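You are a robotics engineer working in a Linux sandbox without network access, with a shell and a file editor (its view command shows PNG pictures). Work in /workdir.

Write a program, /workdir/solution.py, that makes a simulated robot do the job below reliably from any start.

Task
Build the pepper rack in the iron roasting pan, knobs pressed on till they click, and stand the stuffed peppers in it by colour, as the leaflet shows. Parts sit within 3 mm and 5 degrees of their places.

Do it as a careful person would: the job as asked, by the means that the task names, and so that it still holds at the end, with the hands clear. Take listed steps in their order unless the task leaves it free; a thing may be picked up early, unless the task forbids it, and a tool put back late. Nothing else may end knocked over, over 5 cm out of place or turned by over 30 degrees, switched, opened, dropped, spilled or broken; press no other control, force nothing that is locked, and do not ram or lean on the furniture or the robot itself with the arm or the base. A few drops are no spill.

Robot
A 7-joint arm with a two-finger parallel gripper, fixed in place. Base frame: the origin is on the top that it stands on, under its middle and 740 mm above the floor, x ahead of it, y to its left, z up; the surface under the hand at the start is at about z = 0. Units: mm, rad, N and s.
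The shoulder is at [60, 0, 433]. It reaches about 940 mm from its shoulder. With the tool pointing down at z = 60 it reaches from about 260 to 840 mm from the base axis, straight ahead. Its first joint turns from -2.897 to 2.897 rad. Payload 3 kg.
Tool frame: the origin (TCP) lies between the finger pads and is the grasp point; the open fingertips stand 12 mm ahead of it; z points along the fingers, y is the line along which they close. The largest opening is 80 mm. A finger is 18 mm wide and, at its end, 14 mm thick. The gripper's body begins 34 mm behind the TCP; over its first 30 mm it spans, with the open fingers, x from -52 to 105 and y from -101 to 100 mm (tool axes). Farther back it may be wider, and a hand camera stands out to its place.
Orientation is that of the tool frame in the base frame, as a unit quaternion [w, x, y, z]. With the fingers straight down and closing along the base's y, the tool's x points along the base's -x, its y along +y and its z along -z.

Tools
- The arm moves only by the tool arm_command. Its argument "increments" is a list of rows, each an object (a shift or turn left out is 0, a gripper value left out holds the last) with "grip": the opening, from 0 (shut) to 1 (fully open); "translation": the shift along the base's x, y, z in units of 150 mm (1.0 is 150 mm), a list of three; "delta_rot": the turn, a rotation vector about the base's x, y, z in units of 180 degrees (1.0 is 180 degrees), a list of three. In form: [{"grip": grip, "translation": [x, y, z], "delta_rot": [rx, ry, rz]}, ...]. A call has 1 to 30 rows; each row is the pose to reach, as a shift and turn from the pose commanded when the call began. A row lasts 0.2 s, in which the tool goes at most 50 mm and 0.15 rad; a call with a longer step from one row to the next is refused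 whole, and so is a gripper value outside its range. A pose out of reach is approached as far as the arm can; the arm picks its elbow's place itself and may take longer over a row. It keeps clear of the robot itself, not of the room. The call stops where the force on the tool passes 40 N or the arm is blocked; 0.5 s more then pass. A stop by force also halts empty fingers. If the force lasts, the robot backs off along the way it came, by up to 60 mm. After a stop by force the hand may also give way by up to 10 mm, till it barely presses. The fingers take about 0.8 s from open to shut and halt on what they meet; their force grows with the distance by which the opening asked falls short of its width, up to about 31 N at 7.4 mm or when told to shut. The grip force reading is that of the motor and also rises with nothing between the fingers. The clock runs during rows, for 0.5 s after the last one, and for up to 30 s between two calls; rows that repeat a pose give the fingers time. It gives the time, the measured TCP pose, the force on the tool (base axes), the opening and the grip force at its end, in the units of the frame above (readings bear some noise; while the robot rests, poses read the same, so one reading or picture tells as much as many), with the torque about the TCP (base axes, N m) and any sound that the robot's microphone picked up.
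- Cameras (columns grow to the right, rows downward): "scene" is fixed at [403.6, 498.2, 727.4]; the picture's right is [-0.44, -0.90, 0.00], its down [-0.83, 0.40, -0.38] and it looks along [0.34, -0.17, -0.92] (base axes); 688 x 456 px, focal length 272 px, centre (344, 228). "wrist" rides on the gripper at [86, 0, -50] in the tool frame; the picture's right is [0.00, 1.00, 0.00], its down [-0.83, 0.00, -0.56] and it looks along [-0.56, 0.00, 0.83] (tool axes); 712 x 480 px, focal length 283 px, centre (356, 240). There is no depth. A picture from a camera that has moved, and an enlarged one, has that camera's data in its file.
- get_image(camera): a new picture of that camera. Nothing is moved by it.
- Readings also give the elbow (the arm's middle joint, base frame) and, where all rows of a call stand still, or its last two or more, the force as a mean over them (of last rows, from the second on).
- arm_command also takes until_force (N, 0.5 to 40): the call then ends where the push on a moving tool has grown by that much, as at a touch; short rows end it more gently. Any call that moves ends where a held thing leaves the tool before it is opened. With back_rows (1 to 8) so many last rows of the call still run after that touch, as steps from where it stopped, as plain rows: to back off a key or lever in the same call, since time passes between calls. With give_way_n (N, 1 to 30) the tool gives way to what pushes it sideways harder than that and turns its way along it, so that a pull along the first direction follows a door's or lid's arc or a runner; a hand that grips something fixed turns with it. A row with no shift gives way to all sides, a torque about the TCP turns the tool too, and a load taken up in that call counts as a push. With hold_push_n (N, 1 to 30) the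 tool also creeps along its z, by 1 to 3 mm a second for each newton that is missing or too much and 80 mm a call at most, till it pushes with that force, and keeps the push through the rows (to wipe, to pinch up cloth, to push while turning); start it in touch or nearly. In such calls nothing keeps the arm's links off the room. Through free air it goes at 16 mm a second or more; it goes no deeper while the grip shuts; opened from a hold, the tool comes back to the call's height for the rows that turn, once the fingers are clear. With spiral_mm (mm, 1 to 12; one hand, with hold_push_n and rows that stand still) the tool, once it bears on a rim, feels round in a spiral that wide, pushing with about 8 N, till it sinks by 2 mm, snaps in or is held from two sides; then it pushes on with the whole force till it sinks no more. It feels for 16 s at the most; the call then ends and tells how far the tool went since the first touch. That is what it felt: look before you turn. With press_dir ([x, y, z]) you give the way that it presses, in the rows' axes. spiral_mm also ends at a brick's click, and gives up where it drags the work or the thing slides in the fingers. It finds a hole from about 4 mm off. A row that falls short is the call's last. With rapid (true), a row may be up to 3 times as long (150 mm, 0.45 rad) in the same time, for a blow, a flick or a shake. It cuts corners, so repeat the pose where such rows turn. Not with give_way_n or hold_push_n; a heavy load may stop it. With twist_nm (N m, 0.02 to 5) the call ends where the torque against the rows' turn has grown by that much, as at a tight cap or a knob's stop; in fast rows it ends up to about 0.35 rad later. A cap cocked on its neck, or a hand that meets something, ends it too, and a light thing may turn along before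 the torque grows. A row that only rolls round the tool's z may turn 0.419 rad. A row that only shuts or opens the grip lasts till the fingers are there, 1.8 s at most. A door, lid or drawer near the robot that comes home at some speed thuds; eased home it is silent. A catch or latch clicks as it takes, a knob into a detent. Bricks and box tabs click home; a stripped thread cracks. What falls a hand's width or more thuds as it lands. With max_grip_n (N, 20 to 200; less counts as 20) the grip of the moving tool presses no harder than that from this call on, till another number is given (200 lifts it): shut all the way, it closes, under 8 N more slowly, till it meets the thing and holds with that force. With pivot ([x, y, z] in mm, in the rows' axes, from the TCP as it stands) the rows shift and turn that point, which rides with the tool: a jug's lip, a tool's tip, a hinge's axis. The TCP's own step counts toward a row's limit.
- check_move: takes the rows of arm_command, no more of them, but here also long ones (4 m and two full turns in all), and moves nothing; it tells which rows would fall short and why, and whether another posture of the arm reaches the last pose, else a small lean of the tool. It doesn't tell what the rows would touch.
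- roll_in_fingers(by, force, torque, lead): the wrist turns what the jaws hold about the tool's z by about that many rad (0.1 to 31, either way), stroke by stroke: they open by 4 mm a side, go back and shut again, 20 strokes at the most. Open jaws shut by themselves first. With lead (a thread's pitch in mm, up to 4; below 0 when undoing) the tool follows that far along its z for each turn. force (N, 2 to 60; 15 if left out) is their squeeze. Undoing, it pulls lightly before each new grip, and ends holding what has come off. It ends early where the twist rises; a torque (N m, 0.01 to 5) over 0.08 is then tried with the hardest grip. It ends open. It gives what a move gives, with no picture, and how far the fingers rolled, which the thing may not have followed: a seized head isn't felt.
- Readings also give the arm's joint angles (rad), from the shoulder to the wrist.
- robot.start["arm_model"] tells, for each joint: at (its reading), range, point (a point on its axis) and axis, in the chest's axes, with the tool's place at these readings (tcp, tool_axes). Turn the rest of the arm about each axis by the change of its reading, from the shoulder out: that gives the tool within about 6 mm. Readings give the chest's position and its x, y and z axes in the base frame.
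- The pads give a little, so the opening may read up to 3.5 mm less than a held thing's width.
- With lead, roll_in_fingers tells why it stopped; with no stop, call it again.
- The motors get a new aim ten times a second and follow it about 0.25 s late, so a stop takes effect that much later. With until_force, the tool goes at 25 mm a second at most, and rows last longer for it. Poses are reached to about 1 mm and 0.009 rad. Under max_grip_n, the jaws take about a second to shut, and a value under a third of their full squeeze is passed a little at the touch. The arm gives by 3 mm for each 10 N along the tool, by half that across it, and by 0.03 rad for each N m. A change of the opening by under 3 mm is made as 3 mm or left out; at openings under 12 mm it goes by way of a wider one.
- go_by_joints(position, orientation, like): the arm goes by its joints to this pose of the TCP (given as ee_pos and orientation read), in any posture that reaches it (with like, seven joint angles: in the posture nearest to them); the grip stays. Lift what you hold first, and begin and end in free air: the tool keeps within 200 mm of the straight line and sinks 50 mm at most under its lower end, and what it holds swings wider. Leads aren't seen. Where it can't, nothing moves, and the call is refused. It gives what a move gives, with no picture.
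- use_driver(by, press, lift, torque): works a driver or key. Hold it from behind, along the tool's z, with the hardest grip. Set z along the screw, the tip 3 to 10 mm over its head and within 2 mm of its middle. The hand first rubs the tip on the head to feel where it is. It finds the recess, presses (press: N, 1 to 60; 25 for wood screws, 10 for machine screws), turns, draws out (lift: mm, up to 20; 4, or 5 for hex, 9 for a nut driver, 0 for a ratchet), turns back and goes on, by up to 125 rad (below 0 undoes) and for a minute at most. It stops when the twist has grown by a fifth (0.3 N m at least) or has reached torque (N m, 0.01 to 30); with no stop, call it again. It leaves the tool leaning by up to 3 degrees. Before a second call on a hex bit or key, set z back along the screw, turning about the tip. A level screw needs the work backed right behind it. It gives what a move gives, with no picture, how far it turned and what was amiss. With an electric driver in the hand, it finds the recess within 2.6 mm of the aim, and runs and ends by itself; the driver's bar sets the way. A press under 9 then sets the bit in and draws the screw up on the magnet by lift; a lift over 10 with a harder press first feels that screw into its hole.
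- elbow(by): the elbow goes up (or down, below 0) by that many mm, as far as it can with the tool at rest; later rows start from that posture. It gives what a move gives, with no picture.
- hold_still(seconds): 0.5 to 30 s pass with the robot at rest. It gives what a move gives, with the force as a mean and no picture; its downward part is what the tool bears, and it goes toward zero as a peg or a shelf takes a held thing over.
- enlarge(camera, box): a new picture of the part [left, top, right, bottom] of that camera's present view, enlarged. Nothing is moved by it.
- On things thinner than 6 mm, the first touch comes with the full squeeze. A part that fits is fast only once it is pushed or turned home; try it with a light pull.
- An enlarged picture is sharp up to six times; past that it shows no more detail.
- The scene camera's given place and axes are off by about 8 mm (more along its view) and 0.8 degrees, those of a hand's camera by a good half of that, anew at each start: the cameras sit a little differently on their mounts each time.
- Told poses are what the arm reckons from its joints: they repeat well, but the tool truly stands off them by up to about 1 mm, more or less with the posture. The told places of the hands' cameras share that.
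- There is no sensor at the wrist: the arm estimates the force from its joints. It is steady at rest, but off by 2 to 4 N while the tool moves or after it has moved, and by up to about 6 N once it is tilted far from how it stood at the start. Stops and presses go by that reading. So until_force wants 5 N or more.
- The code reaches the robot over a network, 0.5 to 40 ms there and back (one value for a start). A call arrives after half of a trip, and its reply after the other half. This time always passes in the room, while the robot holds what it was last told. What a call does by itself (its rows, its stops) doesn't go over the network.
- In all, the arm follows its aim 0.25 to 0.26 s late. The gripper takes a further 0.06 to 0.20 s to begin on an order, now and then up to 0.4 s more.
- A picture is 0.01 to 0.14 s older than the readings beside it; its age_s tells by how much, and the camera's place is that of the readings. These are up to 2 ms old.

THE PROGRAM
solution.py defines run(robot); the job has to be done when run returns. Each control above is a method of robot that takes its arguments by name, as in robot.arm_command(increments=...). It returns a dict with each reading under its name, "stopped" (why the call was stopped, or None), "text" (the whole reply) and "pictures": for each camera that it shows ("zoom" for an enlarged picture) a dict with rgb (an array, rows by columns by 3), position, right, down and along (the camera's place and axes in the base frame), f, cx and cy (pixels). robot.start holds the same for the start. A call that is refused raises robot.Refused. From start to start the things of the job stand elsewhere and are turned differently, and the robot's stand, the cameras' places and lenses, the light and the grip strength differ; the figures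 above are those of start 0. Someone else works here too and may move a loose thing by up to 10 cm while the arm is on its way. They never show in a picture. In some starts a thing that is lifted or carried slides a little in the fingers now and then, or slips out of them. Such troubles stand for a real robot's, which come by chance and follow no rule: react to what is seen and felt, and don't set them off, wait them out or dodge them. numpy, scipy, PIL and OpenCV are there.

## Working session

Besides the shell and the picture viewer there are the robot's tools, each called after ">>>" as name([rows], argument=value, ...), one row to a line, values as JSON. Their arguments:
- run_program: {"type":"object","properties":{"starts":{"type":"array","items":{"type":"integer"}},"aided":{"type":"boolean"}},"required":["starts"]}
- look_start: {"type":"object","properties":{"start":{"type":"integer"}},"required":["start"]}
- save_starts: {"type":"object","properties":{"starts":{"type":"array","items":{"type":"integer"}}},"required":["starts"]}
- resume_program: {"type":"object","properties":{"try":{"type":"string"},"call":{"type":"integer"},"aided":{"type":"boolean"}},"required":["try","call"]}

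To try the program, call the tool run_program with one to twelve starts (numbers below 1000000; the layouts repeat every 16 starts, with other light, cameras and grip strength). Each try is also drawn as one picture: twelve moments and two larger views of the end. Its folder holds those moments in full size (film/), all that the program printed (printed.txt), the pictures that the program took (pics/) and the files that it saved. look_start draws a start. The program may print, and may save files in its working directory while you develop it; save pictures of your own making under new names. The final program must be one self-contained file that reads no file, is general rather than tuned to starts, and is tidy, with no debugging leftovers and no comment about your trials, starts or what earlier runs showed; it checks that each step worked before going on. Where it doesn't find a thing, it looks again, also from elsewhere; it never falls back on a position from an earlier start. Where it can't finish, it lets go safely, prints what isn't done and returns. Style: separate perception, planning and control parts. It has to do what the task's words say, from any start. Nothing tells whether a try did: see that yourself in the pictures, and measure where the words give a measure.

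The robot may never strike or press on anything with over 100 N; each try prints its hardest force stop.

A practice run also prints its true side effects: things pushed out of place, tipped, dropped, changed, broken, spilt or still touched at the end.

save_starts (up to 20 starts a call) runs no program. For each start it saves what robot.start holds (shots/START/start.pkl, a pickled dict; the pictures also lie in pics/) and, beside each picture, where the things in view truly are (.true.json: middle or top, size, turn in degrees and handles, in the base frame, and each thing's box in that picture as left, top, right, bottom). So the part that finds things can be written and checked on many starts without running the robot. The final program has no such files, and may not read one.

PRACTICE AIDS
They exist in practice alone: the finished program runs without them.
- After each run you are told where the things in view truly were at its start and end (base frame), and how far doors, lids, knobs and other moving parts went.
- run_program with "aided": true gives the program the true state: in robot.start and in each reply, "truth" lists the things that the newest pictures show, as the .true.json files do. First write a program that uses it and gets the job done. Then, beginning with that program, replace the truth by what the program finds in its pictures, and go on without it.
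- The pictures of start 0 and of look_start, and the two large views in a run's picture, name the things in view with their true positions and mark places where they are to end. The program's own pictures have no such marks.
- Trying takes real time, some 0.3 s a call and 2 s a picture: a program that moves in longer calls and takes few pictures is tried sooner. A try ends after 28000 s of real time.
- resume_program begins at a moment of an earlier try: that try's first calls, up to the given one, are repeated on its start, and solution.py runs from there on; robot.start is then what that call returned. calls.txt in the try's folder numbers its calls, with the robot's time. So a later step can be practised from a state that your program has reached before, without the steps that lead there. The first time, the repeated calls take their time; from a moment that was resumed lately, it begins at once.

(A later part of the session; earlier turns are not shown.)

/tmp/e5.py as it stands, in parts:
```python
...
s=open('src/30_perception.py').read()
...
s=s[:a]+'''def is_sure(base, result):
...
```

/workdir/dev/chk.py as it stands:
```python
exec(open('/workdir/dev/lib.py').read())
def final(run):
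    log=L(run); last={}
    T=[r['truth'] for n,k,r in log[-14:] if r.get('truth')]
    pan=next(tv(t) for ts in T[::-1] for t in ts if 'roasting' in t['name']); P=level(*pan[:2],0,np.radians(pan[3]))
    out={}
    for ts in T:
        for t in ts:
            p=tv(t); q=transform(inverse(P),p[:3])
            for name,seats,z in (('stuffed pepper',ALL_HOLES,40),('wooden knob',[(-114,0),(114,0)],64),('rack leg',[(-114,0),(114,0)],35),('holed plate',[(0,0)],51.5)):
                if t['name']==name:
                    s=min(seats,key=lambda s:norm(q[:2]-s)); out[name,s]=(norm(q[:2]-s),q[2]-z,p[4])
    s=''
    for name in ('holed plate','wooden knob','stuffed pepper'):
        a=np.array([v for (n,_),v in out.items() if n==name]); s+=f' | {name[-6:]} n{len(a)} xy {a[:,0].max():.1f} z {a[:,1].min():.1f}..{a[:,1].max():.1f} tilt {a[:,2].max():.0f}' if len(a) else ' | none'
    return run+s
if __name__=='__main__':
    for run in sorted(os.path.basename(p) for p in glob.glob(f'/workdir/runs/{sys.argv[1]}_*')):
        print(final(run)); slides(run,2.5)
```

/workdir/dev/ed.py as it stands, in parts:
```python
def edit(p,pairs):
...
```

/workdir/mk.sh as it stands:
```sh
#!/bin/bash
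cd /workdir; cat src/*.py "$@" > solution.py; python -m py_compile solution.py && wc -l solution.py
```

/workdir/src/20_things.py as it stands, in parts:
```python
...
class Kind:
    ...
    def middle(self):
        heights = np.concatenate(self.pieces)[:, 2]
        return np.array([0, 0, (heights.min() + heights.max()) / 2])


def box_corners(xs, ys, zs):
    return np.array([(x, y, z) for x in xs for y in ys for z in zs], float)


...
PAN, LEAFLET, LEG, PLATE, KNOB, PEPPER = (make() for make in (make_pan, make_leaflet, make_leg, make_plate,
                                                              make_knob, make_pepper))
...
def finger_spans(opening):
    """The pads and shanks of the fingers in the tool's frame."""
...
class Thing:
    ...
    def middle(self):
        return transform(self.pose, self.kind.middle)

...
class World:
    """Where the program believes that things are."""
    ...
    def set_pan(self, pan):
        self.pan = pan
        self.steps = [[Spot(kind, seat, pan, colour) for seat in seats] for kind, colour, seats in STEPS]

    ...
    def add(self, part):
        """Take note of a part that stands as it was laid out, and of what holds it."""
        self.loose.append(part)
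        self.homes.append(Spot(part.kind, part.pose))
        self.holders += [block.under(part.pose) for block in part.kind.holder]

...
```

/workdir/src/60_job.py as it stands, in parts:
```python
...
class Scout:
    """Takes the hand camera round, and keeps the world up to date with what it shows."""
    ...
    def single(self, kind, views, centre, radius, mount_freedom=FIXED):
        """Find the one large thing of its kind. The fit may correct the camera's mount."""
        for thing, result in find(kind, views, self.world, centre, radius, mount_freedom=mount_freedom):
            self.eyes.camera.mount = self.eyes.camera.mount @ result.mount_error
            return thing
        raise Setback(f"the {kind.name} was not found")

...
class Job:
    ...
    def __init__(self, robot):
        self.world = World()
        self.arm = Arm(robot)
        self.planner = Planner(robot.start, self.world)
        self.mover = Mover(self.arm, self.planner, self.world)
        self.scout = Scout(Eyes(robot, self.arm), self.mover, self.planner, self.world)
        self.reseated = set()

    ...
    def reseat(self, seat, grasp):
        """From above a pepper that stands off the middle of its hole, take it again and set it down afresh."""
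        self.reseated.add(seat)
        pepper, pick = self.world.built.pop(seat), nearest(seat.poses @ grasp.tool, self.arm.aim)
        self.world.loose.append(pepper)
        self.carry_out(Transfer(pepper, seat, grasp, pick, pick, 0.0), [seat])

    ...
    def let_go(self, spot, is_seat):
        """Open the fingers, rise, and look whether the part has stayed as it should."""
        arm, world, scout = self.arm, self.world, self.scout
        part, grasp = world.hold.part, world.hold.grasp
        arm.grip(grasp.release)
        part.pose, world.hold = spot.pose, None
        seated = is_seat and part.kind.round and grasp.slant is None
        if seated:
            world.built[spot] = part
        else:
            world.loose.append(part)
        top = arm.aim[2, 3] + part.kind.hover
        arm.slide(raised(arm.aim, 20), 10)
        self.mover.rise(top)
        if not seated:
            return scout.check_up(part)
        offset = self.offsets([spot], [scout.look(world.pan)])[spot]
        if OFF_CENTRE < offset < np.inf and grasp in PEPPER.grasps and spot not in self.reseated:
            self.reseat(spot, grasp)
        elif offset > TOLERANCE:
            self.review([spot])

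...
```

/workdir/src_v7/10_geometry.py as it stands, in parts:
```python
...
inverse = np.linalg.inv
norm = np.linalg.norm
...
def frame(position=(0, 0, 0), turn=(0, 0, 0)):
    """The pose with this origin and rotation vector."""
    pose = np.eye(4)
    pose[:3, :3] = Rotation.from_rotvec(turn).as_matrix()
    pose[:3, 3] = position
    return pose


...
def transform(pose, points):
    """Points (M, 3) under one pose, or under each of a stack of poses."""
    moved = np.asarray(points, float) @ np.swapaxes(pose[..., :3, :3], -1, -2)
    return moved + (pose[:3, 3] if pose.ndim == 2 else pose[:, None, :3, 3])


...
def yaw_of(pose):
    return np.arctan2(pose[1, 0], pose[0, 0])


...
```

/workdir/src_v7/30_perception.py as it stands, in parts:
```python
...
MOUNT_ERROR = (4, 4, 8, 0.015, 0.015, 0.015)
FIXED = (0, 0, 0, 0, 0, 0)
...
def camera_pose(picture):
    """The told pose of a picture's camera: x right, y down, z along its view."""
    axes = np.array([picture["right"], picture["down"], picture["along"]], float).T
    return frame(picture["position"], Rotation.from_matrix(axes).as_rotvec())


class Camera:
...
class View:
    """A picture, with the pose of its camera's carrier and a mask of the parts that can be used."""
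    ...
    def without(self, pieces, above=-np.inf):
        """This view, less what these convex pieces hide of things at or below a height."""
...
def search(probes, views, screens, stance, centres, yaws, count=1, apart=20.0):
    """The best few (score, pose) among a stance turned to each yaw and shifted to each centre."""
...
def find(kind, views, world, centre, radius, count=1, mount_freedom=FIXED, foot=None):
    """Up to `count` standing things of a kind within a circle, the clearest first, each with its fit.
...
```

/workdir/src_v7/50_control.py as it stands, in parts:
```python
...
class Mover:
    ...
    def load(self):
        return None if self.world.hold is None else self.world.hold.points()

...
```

>>> run_program(starts=[17204,215,214,451930], aided=true)

```text
start 17204: the program ran to its end; ended at 707 s after 586 calls; force stops 0; side effects: none; picture: runs/034_start17204/film.png
truly, at the start (base frame, mm): iron roasting pan middle [531.0, 133.0, 10.0], turned -140.0 degrees; rack leg middle [361.0, 28.0, 38.0], turned -135.0 degrees; rack leg middle [312.0, -22.0, 38.0], turned -135.0 degrees; holed plate middle [393.0, -153.0, 29.0], turned -135.0 degrees; stuffed pepper middle [763.0, 438.0, 40.0], turned -135.0 degrees; stuffed pepper middle [763.0, 358.0, 40.0], turned -135.0 degrees; stuffed pepper middle [684.0, 279.0, 40.0], turned -135.0 degrees; stuffed pepper middle [763.0, 279.0, 40.0], turned -135.0 degrees; stuffed pepper middle [723.0, 398.0, 40.0], turned -135.0 degrees; stuffed pepper middle [644.0, 319.0, 40.0], turned -135.0 degrees; stuffed pepper middle [842.0, 358.0, 40.0], turned -135.0 degrees; stuffed pepper middle [723.0, 319.0, 40.0], turned -135.0 degrees; stuffed pepper middle [684.0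, 358.0, 40.0], turned -135.0 degrees; stuffed pepper middle [803.0, 398.0, 40.0], turned -135.0 degrees; stuffed pepper middle [723.0, 240.0, 40.0], turned -135.0 degrees; wooden knob middle [304.0, -76.0, 24.0], turned 85.0 degrees
truly, at the end (base frame, mm): iron roasting pan middle [532.0, 133.0, 10.0], turned -140.0 degrees; holed plate middle [531.0, 133.0, 52.0], turned -140.0 degrees; stuffed pepper middle [616.0, 148.0, 40.0], turned 0.0 degrees; stuffed pepper middle [561.0, 216.0, 40.0], turned -39.0 degrees; stuffed pepper middle [446.0, 120.0, 40.0], turned -35.0 degrees; stuffed pepper middle [502.0, 52.0, 40.0], turned 160.0 degrees; stuffed pepper middle [522.0, 183.0, 40.0], turned 175.0 degrees; stuffed pepper middle [540.0, 84.0, 40.0], turned 175.0 degrees; stuffed pepper middle [484.0, 152.0, 40.0], turned -35.0 degrees; stuffed pepper middle [578.0, 116.0, 40.0], turned 175.0 degrees; stuffed pepper middle [531.0, 133.0, 40.0], turned -140.0 degrees; stuffed pepper middle [492.0, 101.0, 40.0], turned 55.0 degrees; stuffed pepper middle [569.0, 166.0, 40.0], turned -110.0 degrees; wooden knob middle [619.0, 207.0, 64.0], turned 35.0 degrees; wooden knob middle [444.0, 61.0, 64.0], turned 63.0 degrees; rack leaflet middle [789.0, -5.0, 133.0], turned -128.0 degrees
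cpu 56 calls 587 [585] The rack is built and the peppers stand in it.

start 215: the program ran to its end; ended at 711 s after 627 calls; force stops 0; side effects: none; picture: runs/034_start215/film.png
truly, at the start (base frame, mm): iron roasting pan middle [325.0, -58.0, 10.0], turned -136.0 degrees; rack leg middle [149.0, -185.0, 38.0], turned -135.0 degrees; rack leg middle [100.0, -234.0, 38.0], turned -135.0 degrees; holed plate middle [181.0, -365.0, 29.0], turned -135.0 degrees; stuffed pepper middle [551.0, 225.0, 40.0], turned -135.0 degrees; stuffed pepper middle [551.0, 146.0, 40.0], turned -135.0 degrees; stuffed pepper middle [472.0, 67.0, 40.0], turned -135.0 degrees; stuffed pepper middle [551.0, 67.0, 40.0], turned -135.0 degrees; stuffed pepper middle [511.0, 186.0, 40.0], turned -135.0 degrees; stuffed pepper middle [432.0, 107.0, 40.0], turned -135.0 degrees; stuffed pepper middle [630.0, 146.0, 40.0], turned -135.0 degrees; stuffed pepper middle [511.0, 107.0, 40.0], turned -135.0 degrees; stuffed pepper middle [472.0, 146.0, 40.0], turned -135.0 degrees; stuffed pepper middle [590.0, 186.0, 40.0], turned -135.0 degrees; stuffed pepper middle [511.0, 27.0, 40.0], turned -135.0 degrees; wooden knob middle [50.0, -284.0, 24.0], turned 45.0 degrees
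truly, at the end (base frame, mm): iron roasting pan middle [325.0, -58.0, 10.0], turned -136.0 degrees; rack leg middle [244.0, -138.0, 35.0], turned -136.0 degrees; holed plate middle [327.0, -58.0, 52.0], turned -136.0 degrees; stuffed pepper middle [242.0, -79.0, 40.0], turned 149.0 degrees; stuffed pepper middle [304.0, -142.0, 40.0], turned 164.0 degrees; stuffed pepper middle [410.0, -38.0, 40.0], turned 164.0 degrees; stuffed pepper middle [349.0, 25.0, 40.0], turned 164.0 degrees; stuffed pepper middle [338.0, -106.0, 40.0], turned -166.0 degrees; stuffed pepper middle [375.0, -72.0, 40.0], turned -166.0 degrees; stuffed pepper middle [314.0, -10.0, 40.0], turned 164.0 degrees; stuffed pepper middle [277.0, -44.0, 40.0], turned 179.0 degrees; stuffed pepper middle [363.0, -23.0, 40.0], turned -136.0 degrees; stuffed pepper middle [326.0, -59.0, 40.0], turned -136.0 degrees; stuffed pepper middle [291.0, -93.0, 40.0], turned -151.0 degrees; wooden knob middle [244.0, -138.0, 64.0], turned 89.0 degrees; wooden knob middle [408.0, 21.0, 64.0], turned 151.0 degrees
cpu 61 calls 628 [626] The rack is built and the peppers stand in it.

start 214: the program ran to its end; ended at 700 s after 591 calls; force stops 0; side effects: none; picture: runs/034_start214/film.png
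truly, at the start (base frame, mm): iron roasting pan middle [528.0, 138.0, 10.0], turned -128.0 degrees; rack leg middle [361.0, 28.0, 38.0], turned -135.0 degrees; rack leg middle [312.0, -22.0, 38.0], turned -135.0 degrees; holed plate middle [393.0, -153.0, 29.0], turned -135.0 degrees; stuffed pepper middle [763.0, 438.0, 40.0], turned -135.0 degrees; stuffed pepper middle [763.0, 358.0, 40.0], turned -135.0 degrees; stuffed pepper middle [684.0, 279.0, 40.0], turned -135.0 degrees; stuffed pepper middle [763.0, 279.0, 40.0], turned -135.0 degrees; stuffed pepper middle [723.0, 398.0, 40.0], turned -135.0 degrees; stuffed pepper middle [644.0, 319.0, 40.0], turned -135.0 degrees; stuffed pepper middle [842.0, 358.0, 40.0], turned -135.0 degrees; stuffed pepper middle [723.0, 319.0, 40.0], turned -135.0 degrees; stuffed pepper middle [684.0, 358.0, 40.0], turned -135.0 degrees; stuffed pepper middle [803.0, 398.0, 40.0], turned -135.0 degrees; stuffed pepper middle [723.0, 240.0, 40.0], turned -135.0 degrees; wooden knob middle [266.0, -115.0, 24.0], turned 17.0 degrees
truly, at the end (base frame, mm): iron roasting pan middle [528.0, 138.0, 10.0], turned -128.0 degrees; holed plate middle [528.0, 137.0, 52.0], turned -128.0 degrees; stuffed pepper middle [608.0, 169.0, 40.0], turned 22.0 degrees; stuffed pepper middle [516.0, 50.0, 40.0], turned -98.0 degrees; stuffed pepper middle [540.0, 224.0, 40.0], turned 158.0 degrees; stuffed pepper middle [447.0, 104.0, 40.0], turned -8.0 degrees; stuffed pepper middle [508.0, 184.0, 40.0], turned -173.0 degrees; stuffed pepper middle [577.0, 130.0, 40.0], turned -173.0 degrees; stuffed pepper middle [478.0, 145.0, 40.0], turned -23.0 degrees; stuffed pepper middle [547.0, 91.0, 40.0], turned -173.0 degrees; stuffed pepper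 middle [497.0, 98.0, 40.0], turned -143.0 degrees; stuffed pepper middle [526.0, 137.0, 40.0], turned 66.0 degrees; stuffed pepper middle [559.0, 176.0, 40.0], turned -113.0 degrees; wooden knob middle [599.0, 227.0, 64.0], turned 69.0 degrees; wooden knob middle [458.0, 47.0, 64.0], turned 81.0 degrees; rack leaflet middle [752.0, -94.0, 133.0], turned -135.0 degrees
cpu 55 calls 592 [590] The rack is built and the peppers stand in it.

start 451930: the program ran to its end; ended at 649 s after 559 calls; force stops 0; side effects: none; picture: runs/034_start451930/film.png
truly, at the start (base frame, mm): iron roasting pan middle [492.0, -109.0, 10.0], turned -46.0 degrees; rack leg middle [611.0, -273.0, 38.0], turned -46.0 degrees; rack leg middle [659.0, -323.0, 38.0], turned -46.0 degrees; holed plate middle [791.0, -243.0, 29.0], turned -46.0 degrees; stuffed pepper middle [199.0, 127.0, 40.0], turned -45.0 degrees; stuffed pepper middle [278.0, 127.0, 40.0], turned -45.0 degrees; stuffed pepper middle [357.0, 47.0, 40.0], turned -45.0 degrees; stuffed pepper middle [357.0, 127.0, 40.0], turned -45.0 degrees; stuffed pepper middle [238.0, 87.0, 40.0], turned -45.0 degrees; stuffed pepper middle [317.0, 8.0, 40.0], turned -45.0 degrees; stuffed pepper middle [278.0, 206.0, 40.0], turned -45.0 degrees; stuffed pepper middle [317.0, 87.0, 40.0], turned -45.0 degrees; stuffed pepper middle [278.0, 47.0, 40.0], turned -45.0 degrees; stuffed pepper middle [238.0, 166.0, 40.0], turned -45.0 degrees; stuffed pepper middle [397.0, 87.0, 40.0], turned -45.0 degrees; wooden knob middle [705.0, -407.0, 24.0], turned -170.0 degrees
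truly, at the end (base frame, mm): iron roasting pan middle [492.0, -109.0, 10.0], turned -46.0 degrees; holed plate middle [491.0, -109.0, 52.0], turned -46.0 degrees; stuffed pepper middle [407.0, -86.0, 40.0], turned -31.0 degrees; stuffed pepper middle [575.0, -133.0, 40.0], turned -61.0 degrees; stuffed pepper middle [472.0, -26.0, 40.0], turned -16.0 degrees; stuffed pepper middle [512.0, -194.0, 40.0], turned 164.0 degrees; stuffed pepper middle [507.0, -61.0, 40.0], turned -1.0 degrees; stuffed pepper middle [541.0, -96.0, 40.0], turned -16.0 degrees; stuffed pepper middle [477.0, -158.0, 40.0], turned -46.0 degrees; stuffed pepper middle [442.0, -122.0, 40.0], turned -1.0 degrees; stuffed pepper middle [456.0, -73.0, 40.0], turned -56.0 degrees; stuffed pepper middle [492.0, -109.0, 40.0], turned -61.0 degrees; stuffed pepper middle [526.0, -145.0, 40.0], turned -61.0 degrees; wooden knob middle [570.0, -191.0, 64.0], turned -156.0 degrees; wooden knob middle [413.0, -27.0, 64.0], turned 67.0 degrees; rack leaflet middle [720.0, 119.0, 133.0], turned -44.0 degrees
cpu 54 calls 560 [558] The rack is built and the peppers stand in it.
```

```bash
cd /workdir && OMP_NUM_THREADS=1 python dev/chk.py 034 2>&1 | grep -v "^  " | cut -c1-170; OMP_NUM_THREADS=1 python dev/p2.py 034 2>&1 | head -4 | cut -c1-150; python - <<'EOF'
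import glob,re,numpy as np
for r in sorted(glob.glob('/workdir/runs/034_*')):
    lines=open(r+'/out.txt').read().splitlines(); s=[]
    for j,l in enumerate(lines):
        if 'seated' in l and j+2<len(lines) and 'pepper sup' in lines[j+2]:
            off=np.array(eval(re.search(r'(\[[-\d., ]+\]) \S+$',lines[j+2]).group(1))); s.append(round(float(np.hypot(*off)),1))
    print(r[-12:],s)
    print('   ',[l[:150] for l in lines if 'find leaflet' in l])
EOF
grep -c "" runs/033_start215/calls.txt; sed -n 1,60p runs/033_start215/calls.txt | awk '{printf "%s:%s:%s ",$1,$2,substr($4,1,5)}'; ls runs/033_start215/pics | head -40 | tr '\n' ' '
```

```text
034_start17204 |  plate n1 xy 1.0 z 0.5..0.5 tilt 0 | n knob n2 xy 1.4 z 0.0..0.0 tilt 0 | pepper n11 xy 1.8 z 0.0..0.0 tilt 0
034_start214 |  plate n1 xy 1.0 z 0.5..0.5 tilt 0 | n knob n2 xy 1.2 z 0.0..0.0 tilt 0 | pepper n11 xy 2.2 z 0.0..0.0 tilt 0
034_start215 |  plate n1 xy 2.0 z 0.5..0.5 tilt 0 | n knob n2 xy 1.3 z 0.0..0.0 tilt 0 | pepper n11 xy 2.4 z 0.0..0.0 tilt 0
034_start451930 |  plate n1 xy 1.0 z 0.5..0.5 tilt 0 | n knob n2 xy 1.2 z 0.0..0.0 tilt 0 | pepper n11 xy 1.6 z 0.0..0.0 tilt 0
start17204 first [ 0.4 -1.6] plate [ 0.8 -0.6] belief [ 0.4 -1.6] peppers [ 0.3 -1.2] rot -0.1 scatter [0.6 0.3] max 1.9
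start214 first [0.9 0.2] plate [0.8 0.6] belief [0.9 0.2] peppers [1.  0.2] rot 0.1 scatter [0.6 0.6] max 2.2
start215 first [-0.1  0.4] plate [-1.4  1.4] belief [-0.1  0.4] peppers [-0.7  1.1] rot 0.2 scatter [0.6 0.6] max 2.4
start451930 first [-0.2 -0.7] plate [-0.7 -0.7] belief [-0.2 -0.7] peppers [-0.1 -0.6] rot -0.1 scatter [0.6 0.5] max 1.6
4_start17204 [0.4, 0.5, 1.9, 1.1, 0.3, 0.9, 0.8, 0.4, 0.3, 1.8, 0.2, 0.5, 1.4, 0.7, 1.1, 0.4]
    ["[16] find leaflet 1 of 1 ['[712, 50, 0]'] | [(0.94, 0.65, 712, 50), (0.36, 0.63, 639, 114), (0.31, 0.61, 691, 158), (0.94, 0.65, 712, 50)]"]
034_start214 [0.5, 1.8, 0.9, 0.1, 0.8, 0.4, 1.0, 0.3, 0.7, 0.8, 0.8, 0.7, 0.8, 0.8, 1.3, 0.5]
    ["[16] find leaflet 1 of 1 ['[685, -25, 0]'] | [(0.82, 0.61, 685, -25), (0.82, 0.61, 685, -25), (0.82, 0.61, 685, -25), (0.34, 0.56, 667, 180)]"]
034_start215 [1.5, 1.7, 0.9, 1.1, 0.9, 1.0, 0.4, 0.9, 1.3, 0.6, 0.4, 1.5, 0.8, 1.0, 0.4, 2.4, 1.6, 1.0, 0.5]
    ["[16] find leaflet 1 of 1 ['[505, -113, 0]'] | [(0.31, 0.56, 564, 40), (0.3, 0.51, 554, 32), (0.22, 0.56, 590, 25), (0.85, 0.49, 505, -113)]"]
_start451930 [1.1, 0.7, 0.1, 0.2, 0.1, 0.2, 0.9, 0.8, 0.8, 1.2, 0.4, 0.1, 0.5, 1.0, 1.9]
    ["[16] find leaflet 1 of 1 ['[653, 46, 0]'] | [(1.0, 0.72, 653, 46), (1.0, 0.72, 653, 46), (1.0, 0.72, 653, 46), (0.2, 0.47, 536, -32)]"]
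545
1:4.3:arm_c 2:4.3:get_i 3:6.4:arm_c 4:6.4:get_i 5:8.6:arm_c 6:8.6:get_i 7:10.7:arm_c 8:10.7:get_i 9:12.2:arm_c 10:12.2:get_i 11:14.2:arm_c 12:14.2:get_i 13:16.1:arm_c 14:16.1:get_i 15:18.0:arm_c 16:18.0:get_i 17:32.8:arm_c 18:32.8:get_i 19:34.8:arm_c 20:34.8:get_i 21:36.7:arm_c 22:36.7:get_i 23:38.9:arm_c 24:38.9:get_i 25:40.5:arm_c 26:40.5:get_i 27:42.4:arm_c 28:42.4:get_i 29:44.5:arm_c 30:44.5:get_i 31:46.2:arm_c 32:46.2:get_i 33:59.5:go_by 34:61.2:check 35:64.1:arm_c 36:65.5:go_by 37:65.6:check 38:68.5:arm_c 39:70.1:go_by 40:70.1:check 41:73.7:arm_c 42:76.0:go_by 43:76.0:get_i 44:76.0:check 45:79.8:arm_c 46:79.8:get_i 47:79.8:check 48:81.7:arm_c 49:81.7:get_i 50:81.8:check 51:83.7:arm_c 52:85.2:go_by 53:85.2:get_i 54:88.9:check 55:91.4:arm_c 56:91.4:get_i 57:91.5:check 58:93.8:arm_c 59:95.3:go_by 60:95.3:get_i 000_scene.json 000_scene.png 000_wrist.json 000_wrist.png 002_wrist.json 002_wrist.png 005_wrist.json 005_wrist.png 007_wrist.json 007_wrist.png 009_wrist.json 009_wrist.png 012_wrist.json 012_wrist.png 014_wrist.json 014_wrist.png 016_wrist.json 016_wrist.png 019_wrist.json 019_wrist.png 022_wrist.json 022_wrist.png 024_wrist.json 024_wrist.png 026_wrist.json 026_wrist.png 029_wrist.json 029_wrist.png 031_wrist.json 031_wrist.png 033_wrist.json 033_wrist.png 036_wrist.json 036_wrist.png 038_wrist.json 038_wrist.png 052_wrist.json 052_wrist.png 056_wrist.json 056_wrist.png 
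```

```bash
cd /workdir && cat runs/033_start215/pics/002_wrist.json | cut -c1-400; echo; cat > dev/r10.py <<'EOF'
exec(open('/workdir/dev/lib.py').read())
MOUNT=None
def scan_views(run,lo=0):
    d=f'/workdir/runs/{run}/pics/'; fs=sorted(f for f in glob.glob(d+'*_wrist.png'))
    def pic(f):
        p=json.load(open(f[:-3]+'json')); p['rgb']=cv2.imread(f)[:,:,::-1].copy(); return p
    mount=frame((86,0,-50))@np.r_[np.c_[np.array([[0,1,0],[-0.829,0,-0.559],[-0.559,0,0.829]]).T,np.zeros(3)],[[0,0,0,1]]]
    mount[:3,:3]=Rotation.from_matrix(mount[:3,:3]).as_matrix()
    cam=Camera(mount); out=[]
    for f in fs[1+lo:9+lo]:
        p=pic(f); tool=camera_pose(p)@inverse(mount)
        out.append(View(p,cam,tool).without([transform(tool,box_corners(*s)) for s in finger_spans(80)]))
    return out,cam
def ranks(kind,views,world,centre,radius,mf,n=12):
    global search
    real=search; 
    def more(probes,views,screens,stance,centres,yaws,count): return real(probes,views,screens,stance,centres,yaws,n)
    log=[]; global locate; rl=locate
    def loc(*a):
        r,c=rl(*a); log.append((r.support*c,r.pose,r.mount_error)); return r,c
    search,locate=more,loc
    try: f=find(kind,views,world,centre,radius,mount_freedom=mf)
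    finally: search,locate=real,rl
    if not f: return None,'NONE '+str([round(float(l[0]),2) for l in log])
    best=f[0][0].pose; same=[i for i,l in enumerate(log) if norm((l[1]-best)[:2,3])<6 and l[0]>kind.least_merit]
    other=max([l[0] for l in log if norm((l[1]-best)[:2,3])>15],default=0)
    return f[0],f"{kind.name} rank {same[:3]} merit {max(l[0] for l in log):.2f} other {other:.2f}"
if __name__=='__main__':
  for run in sorted(os.path.basename(p) for a in sys.argv[1:] for p in glob.glob(f'/workdir/runs/{a}')):
    views,cam=scan_views(run); w=World(); t=time.time()
    (pan,r),a=ranks(PAN,views,w,(250,0),620,MOUNT_ERROR,4); cam.mount=cam.mount@r.mount_error; w.set_pan(pan)
    (pl,r),b=ranks(PLATE,views,w,pan.middle,520,MOUNT_ERROR,4); cam.mount=cam.mount@r.mount_error
    f,c=ranks(LEAFLET,views,w,pan.middle,340,FIXED)
    print(run[4:],'L%d'%(int(run.split('start')[1])%16),a,'|',b,'|',c,flush=True)
EOF
(OMP_NUM_THREADS=1 timeout 560 python dev/r10.py '033_*' > /tmp/a.txt 2>&1 & OMP_NUM_THREADS=1 timeout 560 python dev/r10.py '032_*' > /tmp/b.txt 2>&1; wait); cat /tmp/a.txt /tmp/b.txt | sed 's/ merit//g; s/ rank//g; s/other/o/g' | cut -c1-150
```

```text
{"position": [167.6, 230.3, 310.7], "right": [-0.9062, 0.4227, -0.0028], "down": [0.3474, 0.7485, 0.5648], "along": [0.2409, 0.5109, -0.8252], "f": 282.8, "cx": 356.0, "cy": 240.0, "age_s": 0.028}

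start17204 L4 pan [0] 0.83 o 0.41 | plate [0] 0.88 o 0.54 | leaflet [0, 3, 9] 0.59 o 0.22
start212 L4 pan [0] 0.49 o 0.34 | plate [0] 0.88 o 0.36 | leaflet [0, 7, 9] 0.53 o 0.25
start213 L5 pan [0] 0.93 o 0.37 | plate [0] 0.90 o 0.60 | leaflet [1, 2] 0.45 o 0.18
start214 L6 pan [0] 0.76 o 0.42 | plate [0] 0.89 o 0.54 | leaflet [0, 1, 2] 0.57 o 0.18
start215 L7 pan [0] 0.90 o 0.40 | plate [0] 0.94 o 0.59 | leaflet [4, 11] 0.40 o 0.18
start230887 L7 pan [0] 0.86 o 0.40 | plate [0] 0.93 o 0.65 | leaflet [0, 2, 11] 0.45 o 0.35
start40389 L5 pan [0] 0.93 o 0.44 | plate [0] 0.93 o 0.60 | leaflet [0, 2] 0.50 o 0.32
start451930 L10 pan [0] 0.73 o 0.33 | plate [0] 0.89 o 0.56 | leaflet [0, 1, 11] 0.66 o 0.18
start5011 L3 pan [0] 0.65 o 0.51 | plate [0] 0.93 o 0.62 | leaflet [0, 1, 9] 0.57 o 0.30
start688013 L13 pan [0] 0.77 o 0.32 | plate [0] 0.88 o 0.51 | leaflet [0, 1, 3] 0.44 o 0.18
start77126 L6 pan [0] 0.70 o 0.36 | plate [0] 0.89 o 0.55 | leaflet [0, 1, 2] 0.51 o 0.17
start902751 L15 pan [0] 0.90 o 0.48 | plate [0] 0.91 o 0.52 | leaflet [0, 5] 0.50 o 0.22
start200 L8 pan [0] 0.58 o 0.40 | plate [0] 0.90 o 0.54 | leaflet [7] 0.46 o 0.30
start201 L9 pan [0] 0.78 o 0.35 | plate [0] 0.88 o 0.50 | leaflet [2, 9] 0.39 o 0.23
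start202 L10 pan [0] 0.80 o 0.37 | plate [0] 0.90 o 0.54 | leaflet [0, 1, 2] 0.53 o 0.13
start203 L11 pan [0] 0.77 o 0.19 | plate [0] 0.91 o 0.48 | leaflet [0] 0.45 o 0.30
start204 L12 pan [0] 0.87 o 0.35 | plate [0] 0.96 o 0.73 | leaflet [0, 1] 0.54 o 0.24
start205 L13 pan [1] 0.73 o 0.34 | plate [0] 0.88 o 0.53 | leaflet [0, 1, 4] 0.54 o 0.22
start206 L14 pan [0] 0.94 o 0.43 | plate [0] 0.93 o 0.63 | leaflet [0, 1, 2] 0.55 o 0.32
start207 L15 pan [0] 0.90 o 0.45 | plate [0] 0.93 o 0.52 | leaflet [0] 0.42 o 0.26
start208 L0 pan [0] 0.65 o 0.39 | plate [0] 0.89 o 0.53 | leaflet [1, 6, 9] 0.64 o 0.22
start209 L1 pan [0] 0.93 o 0.27 | plate [0] 0.95 o 0.72 | leaflet [0, 1, 7] 0.45 o 0.20
start210 L2 pan [0] 0.80 o 0.20 | plate [0] 0.92 o 0.56 | leaflet [0, 2] 0.46 o 0.33
start211 L3 pan [1] 0.59 o 0.53 | plate [0] 0.94 o 0.64 | leaflet [0, 1, 2] 0.63 o 0.32
```

```bash
cd /workdir && python - <<'EOF'
exec(open('dev/ed.py').read())
edit('src/60_job.py',[
("""        \"\"\"Find the one large thing of its kind. The fit may correct the camera's mount.\"\"\"
        for thing, result in find(kind, views, self.world, centre, radius, mount_freedom=mount_freedom):""",
"""        \"\"\"Find the one large thing of its kind, as the clearest of several. The fit may correct the camera's mount.\"\"\"
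        for thing, result in find(kind, views, self.world, centre, radius, 6, mount_freedom):"""),
("self.reseated = set()","self.reseatings = Counter()"),
("self.reseated.add(seat)","self.reseatings[seat] += 1"),
("spot not in self.reseated:","self.reseatings[spot] < 2:"),
])
EOF
awk 'length>120' src/*.py
cat > dev/r11.py <<'EOF'
__name__='x'; exec(open('/workdir/dev/r10.py').read())
for run in sorted(os.path.basename(p) for a in sys.argv[1:] for p in glob.glob(f'/workdir/runs/{a}')):
    views,cam=scan_views(run); w=World(); t=time.process_time()
    class E: camera=cam
    class M: arm=None
    s=Scout(E,M,None,w); w.set_pan(s.single(PAN,views,(250,0),620,MOUNT_ERROR)); pl=s.single(PLATE,views,w.pan.middle,520,MOUNT_ERROR); lf=s.single(LEAFLET,views,w.pan.middle,340)
    f=lambda t:[*t.middle[:2].round().astype(int).tolist(),round(np.degrees(yaw_of(t.pose)))]
    print('L%02d'%(int(run.split('start')[1])%16),run[9:],f(w.pan),f(pl),f(lf),'%.0fs'%(time.process_time()-t),flush=True)
EOF
(OMP_NUM_THREADS=1 timeout 560 python dev/r11.py '033_*' > /tmp/a.txt 2>&1 & OMP_NUM_THREADS=1 timeout 560 python dev/r11.py '032_*' > /tmp/b.txt 2>&1; wait); cat /tmp/a.txt /tmp/b.txt | sort | cut -c1-150
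```

```text
L00 208 [542, 154, -136] [394, -152, -135] [709, 50, -125] 17s
L01 209 [277, -95, -137] [145, -401, -135] [462, -187, -126] 18s
L02 210 [395, 1, -141] [239, -294, -138] [562, -126, -135] 18s
L03 211 [362, -66, -45] [168, -352, -135] [426, -245, -134] 18s
L03 5011 [373, -89, -46] [167, -353, -135] [426, -248, -134] 17s
L04 17204 [531, 128, -141] [392, -155, -135] [712, 51, -128] 17s
L04 212 [531, 119, -140] [393, -152, -135] [712, 56, -127] 17s
L05 213 [282, 72, -89] [387, -230, -90] [484, 182, -85] 16s
L05 40389 [282, 73, -89] [387, -230, -90] [484, 182, -85] 17s
L06 214 [526, 138, -128] [393, -153, -135] [684, -24, -134] 17s
L06 77126 [527, 138, -128] [394, -153, -135] [684, -25, -135] 17s
L07 215 [325, -59, -136] [181, -365, -135] [506, -114, -144] 16s
L07 230887 [325, -59, -136] [180, -365, -135] [504, -115, -144] 16s
L08 200 [554, 146, -136] [384, -152, -137] [729, 83, -129] 17s
L09 201 [541, 136, -140] [381, -136, -135] [732, 105, -135] 17s
L10 202 [490, -109, -46] [792, -253, -46] [658, 43, -44] 16s
L10 451930 [490, -109, -46] [792, -249, -46] [655, 44, -44] 17s
L11 203 [303, 200, -166] [387, -130, -90] [495, 185, -92] 16s
L12 204 [336, -135, -132] [146, -401, -135] [446, -255, -136] 17s
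L13 205 [532, 134, -131] [392, -153, -135] [716, 41, -130] 17s
L13 688013 [533, 134, -131] [393, -154, -135] [718, 42, -130] 18s
L14 206 [279, -90, -130] [145, -400, -135] [468, -206, -132] 16s
L15 207 [264, 178, -89] [367, -128, -89] [477, 242, -86] 16s
L15 902751 [265, 176, -90] [366, -130, -89] [478, 240, -86] 17s
```

```bash
cd /workdir && ./mk.sh && grep -cE "truth|pickle|open\(" solution.py; grep -n "OFF_CENTRE" solution.py; rm -rf src_v8; cp -r src src_v8; mv solution_clean_v7.py.txt dev/; md5sum solution.py
```

```text
2062 solution.py
0
1578:OFF_CENTRE = 1.6
1996:        if OFF_CENTRE < offset < np.inf and grasp in PEPPER.grasps and self.reseatings[spot] < 2:
83103679ee330897b555feec68a41f33  solution.py
```

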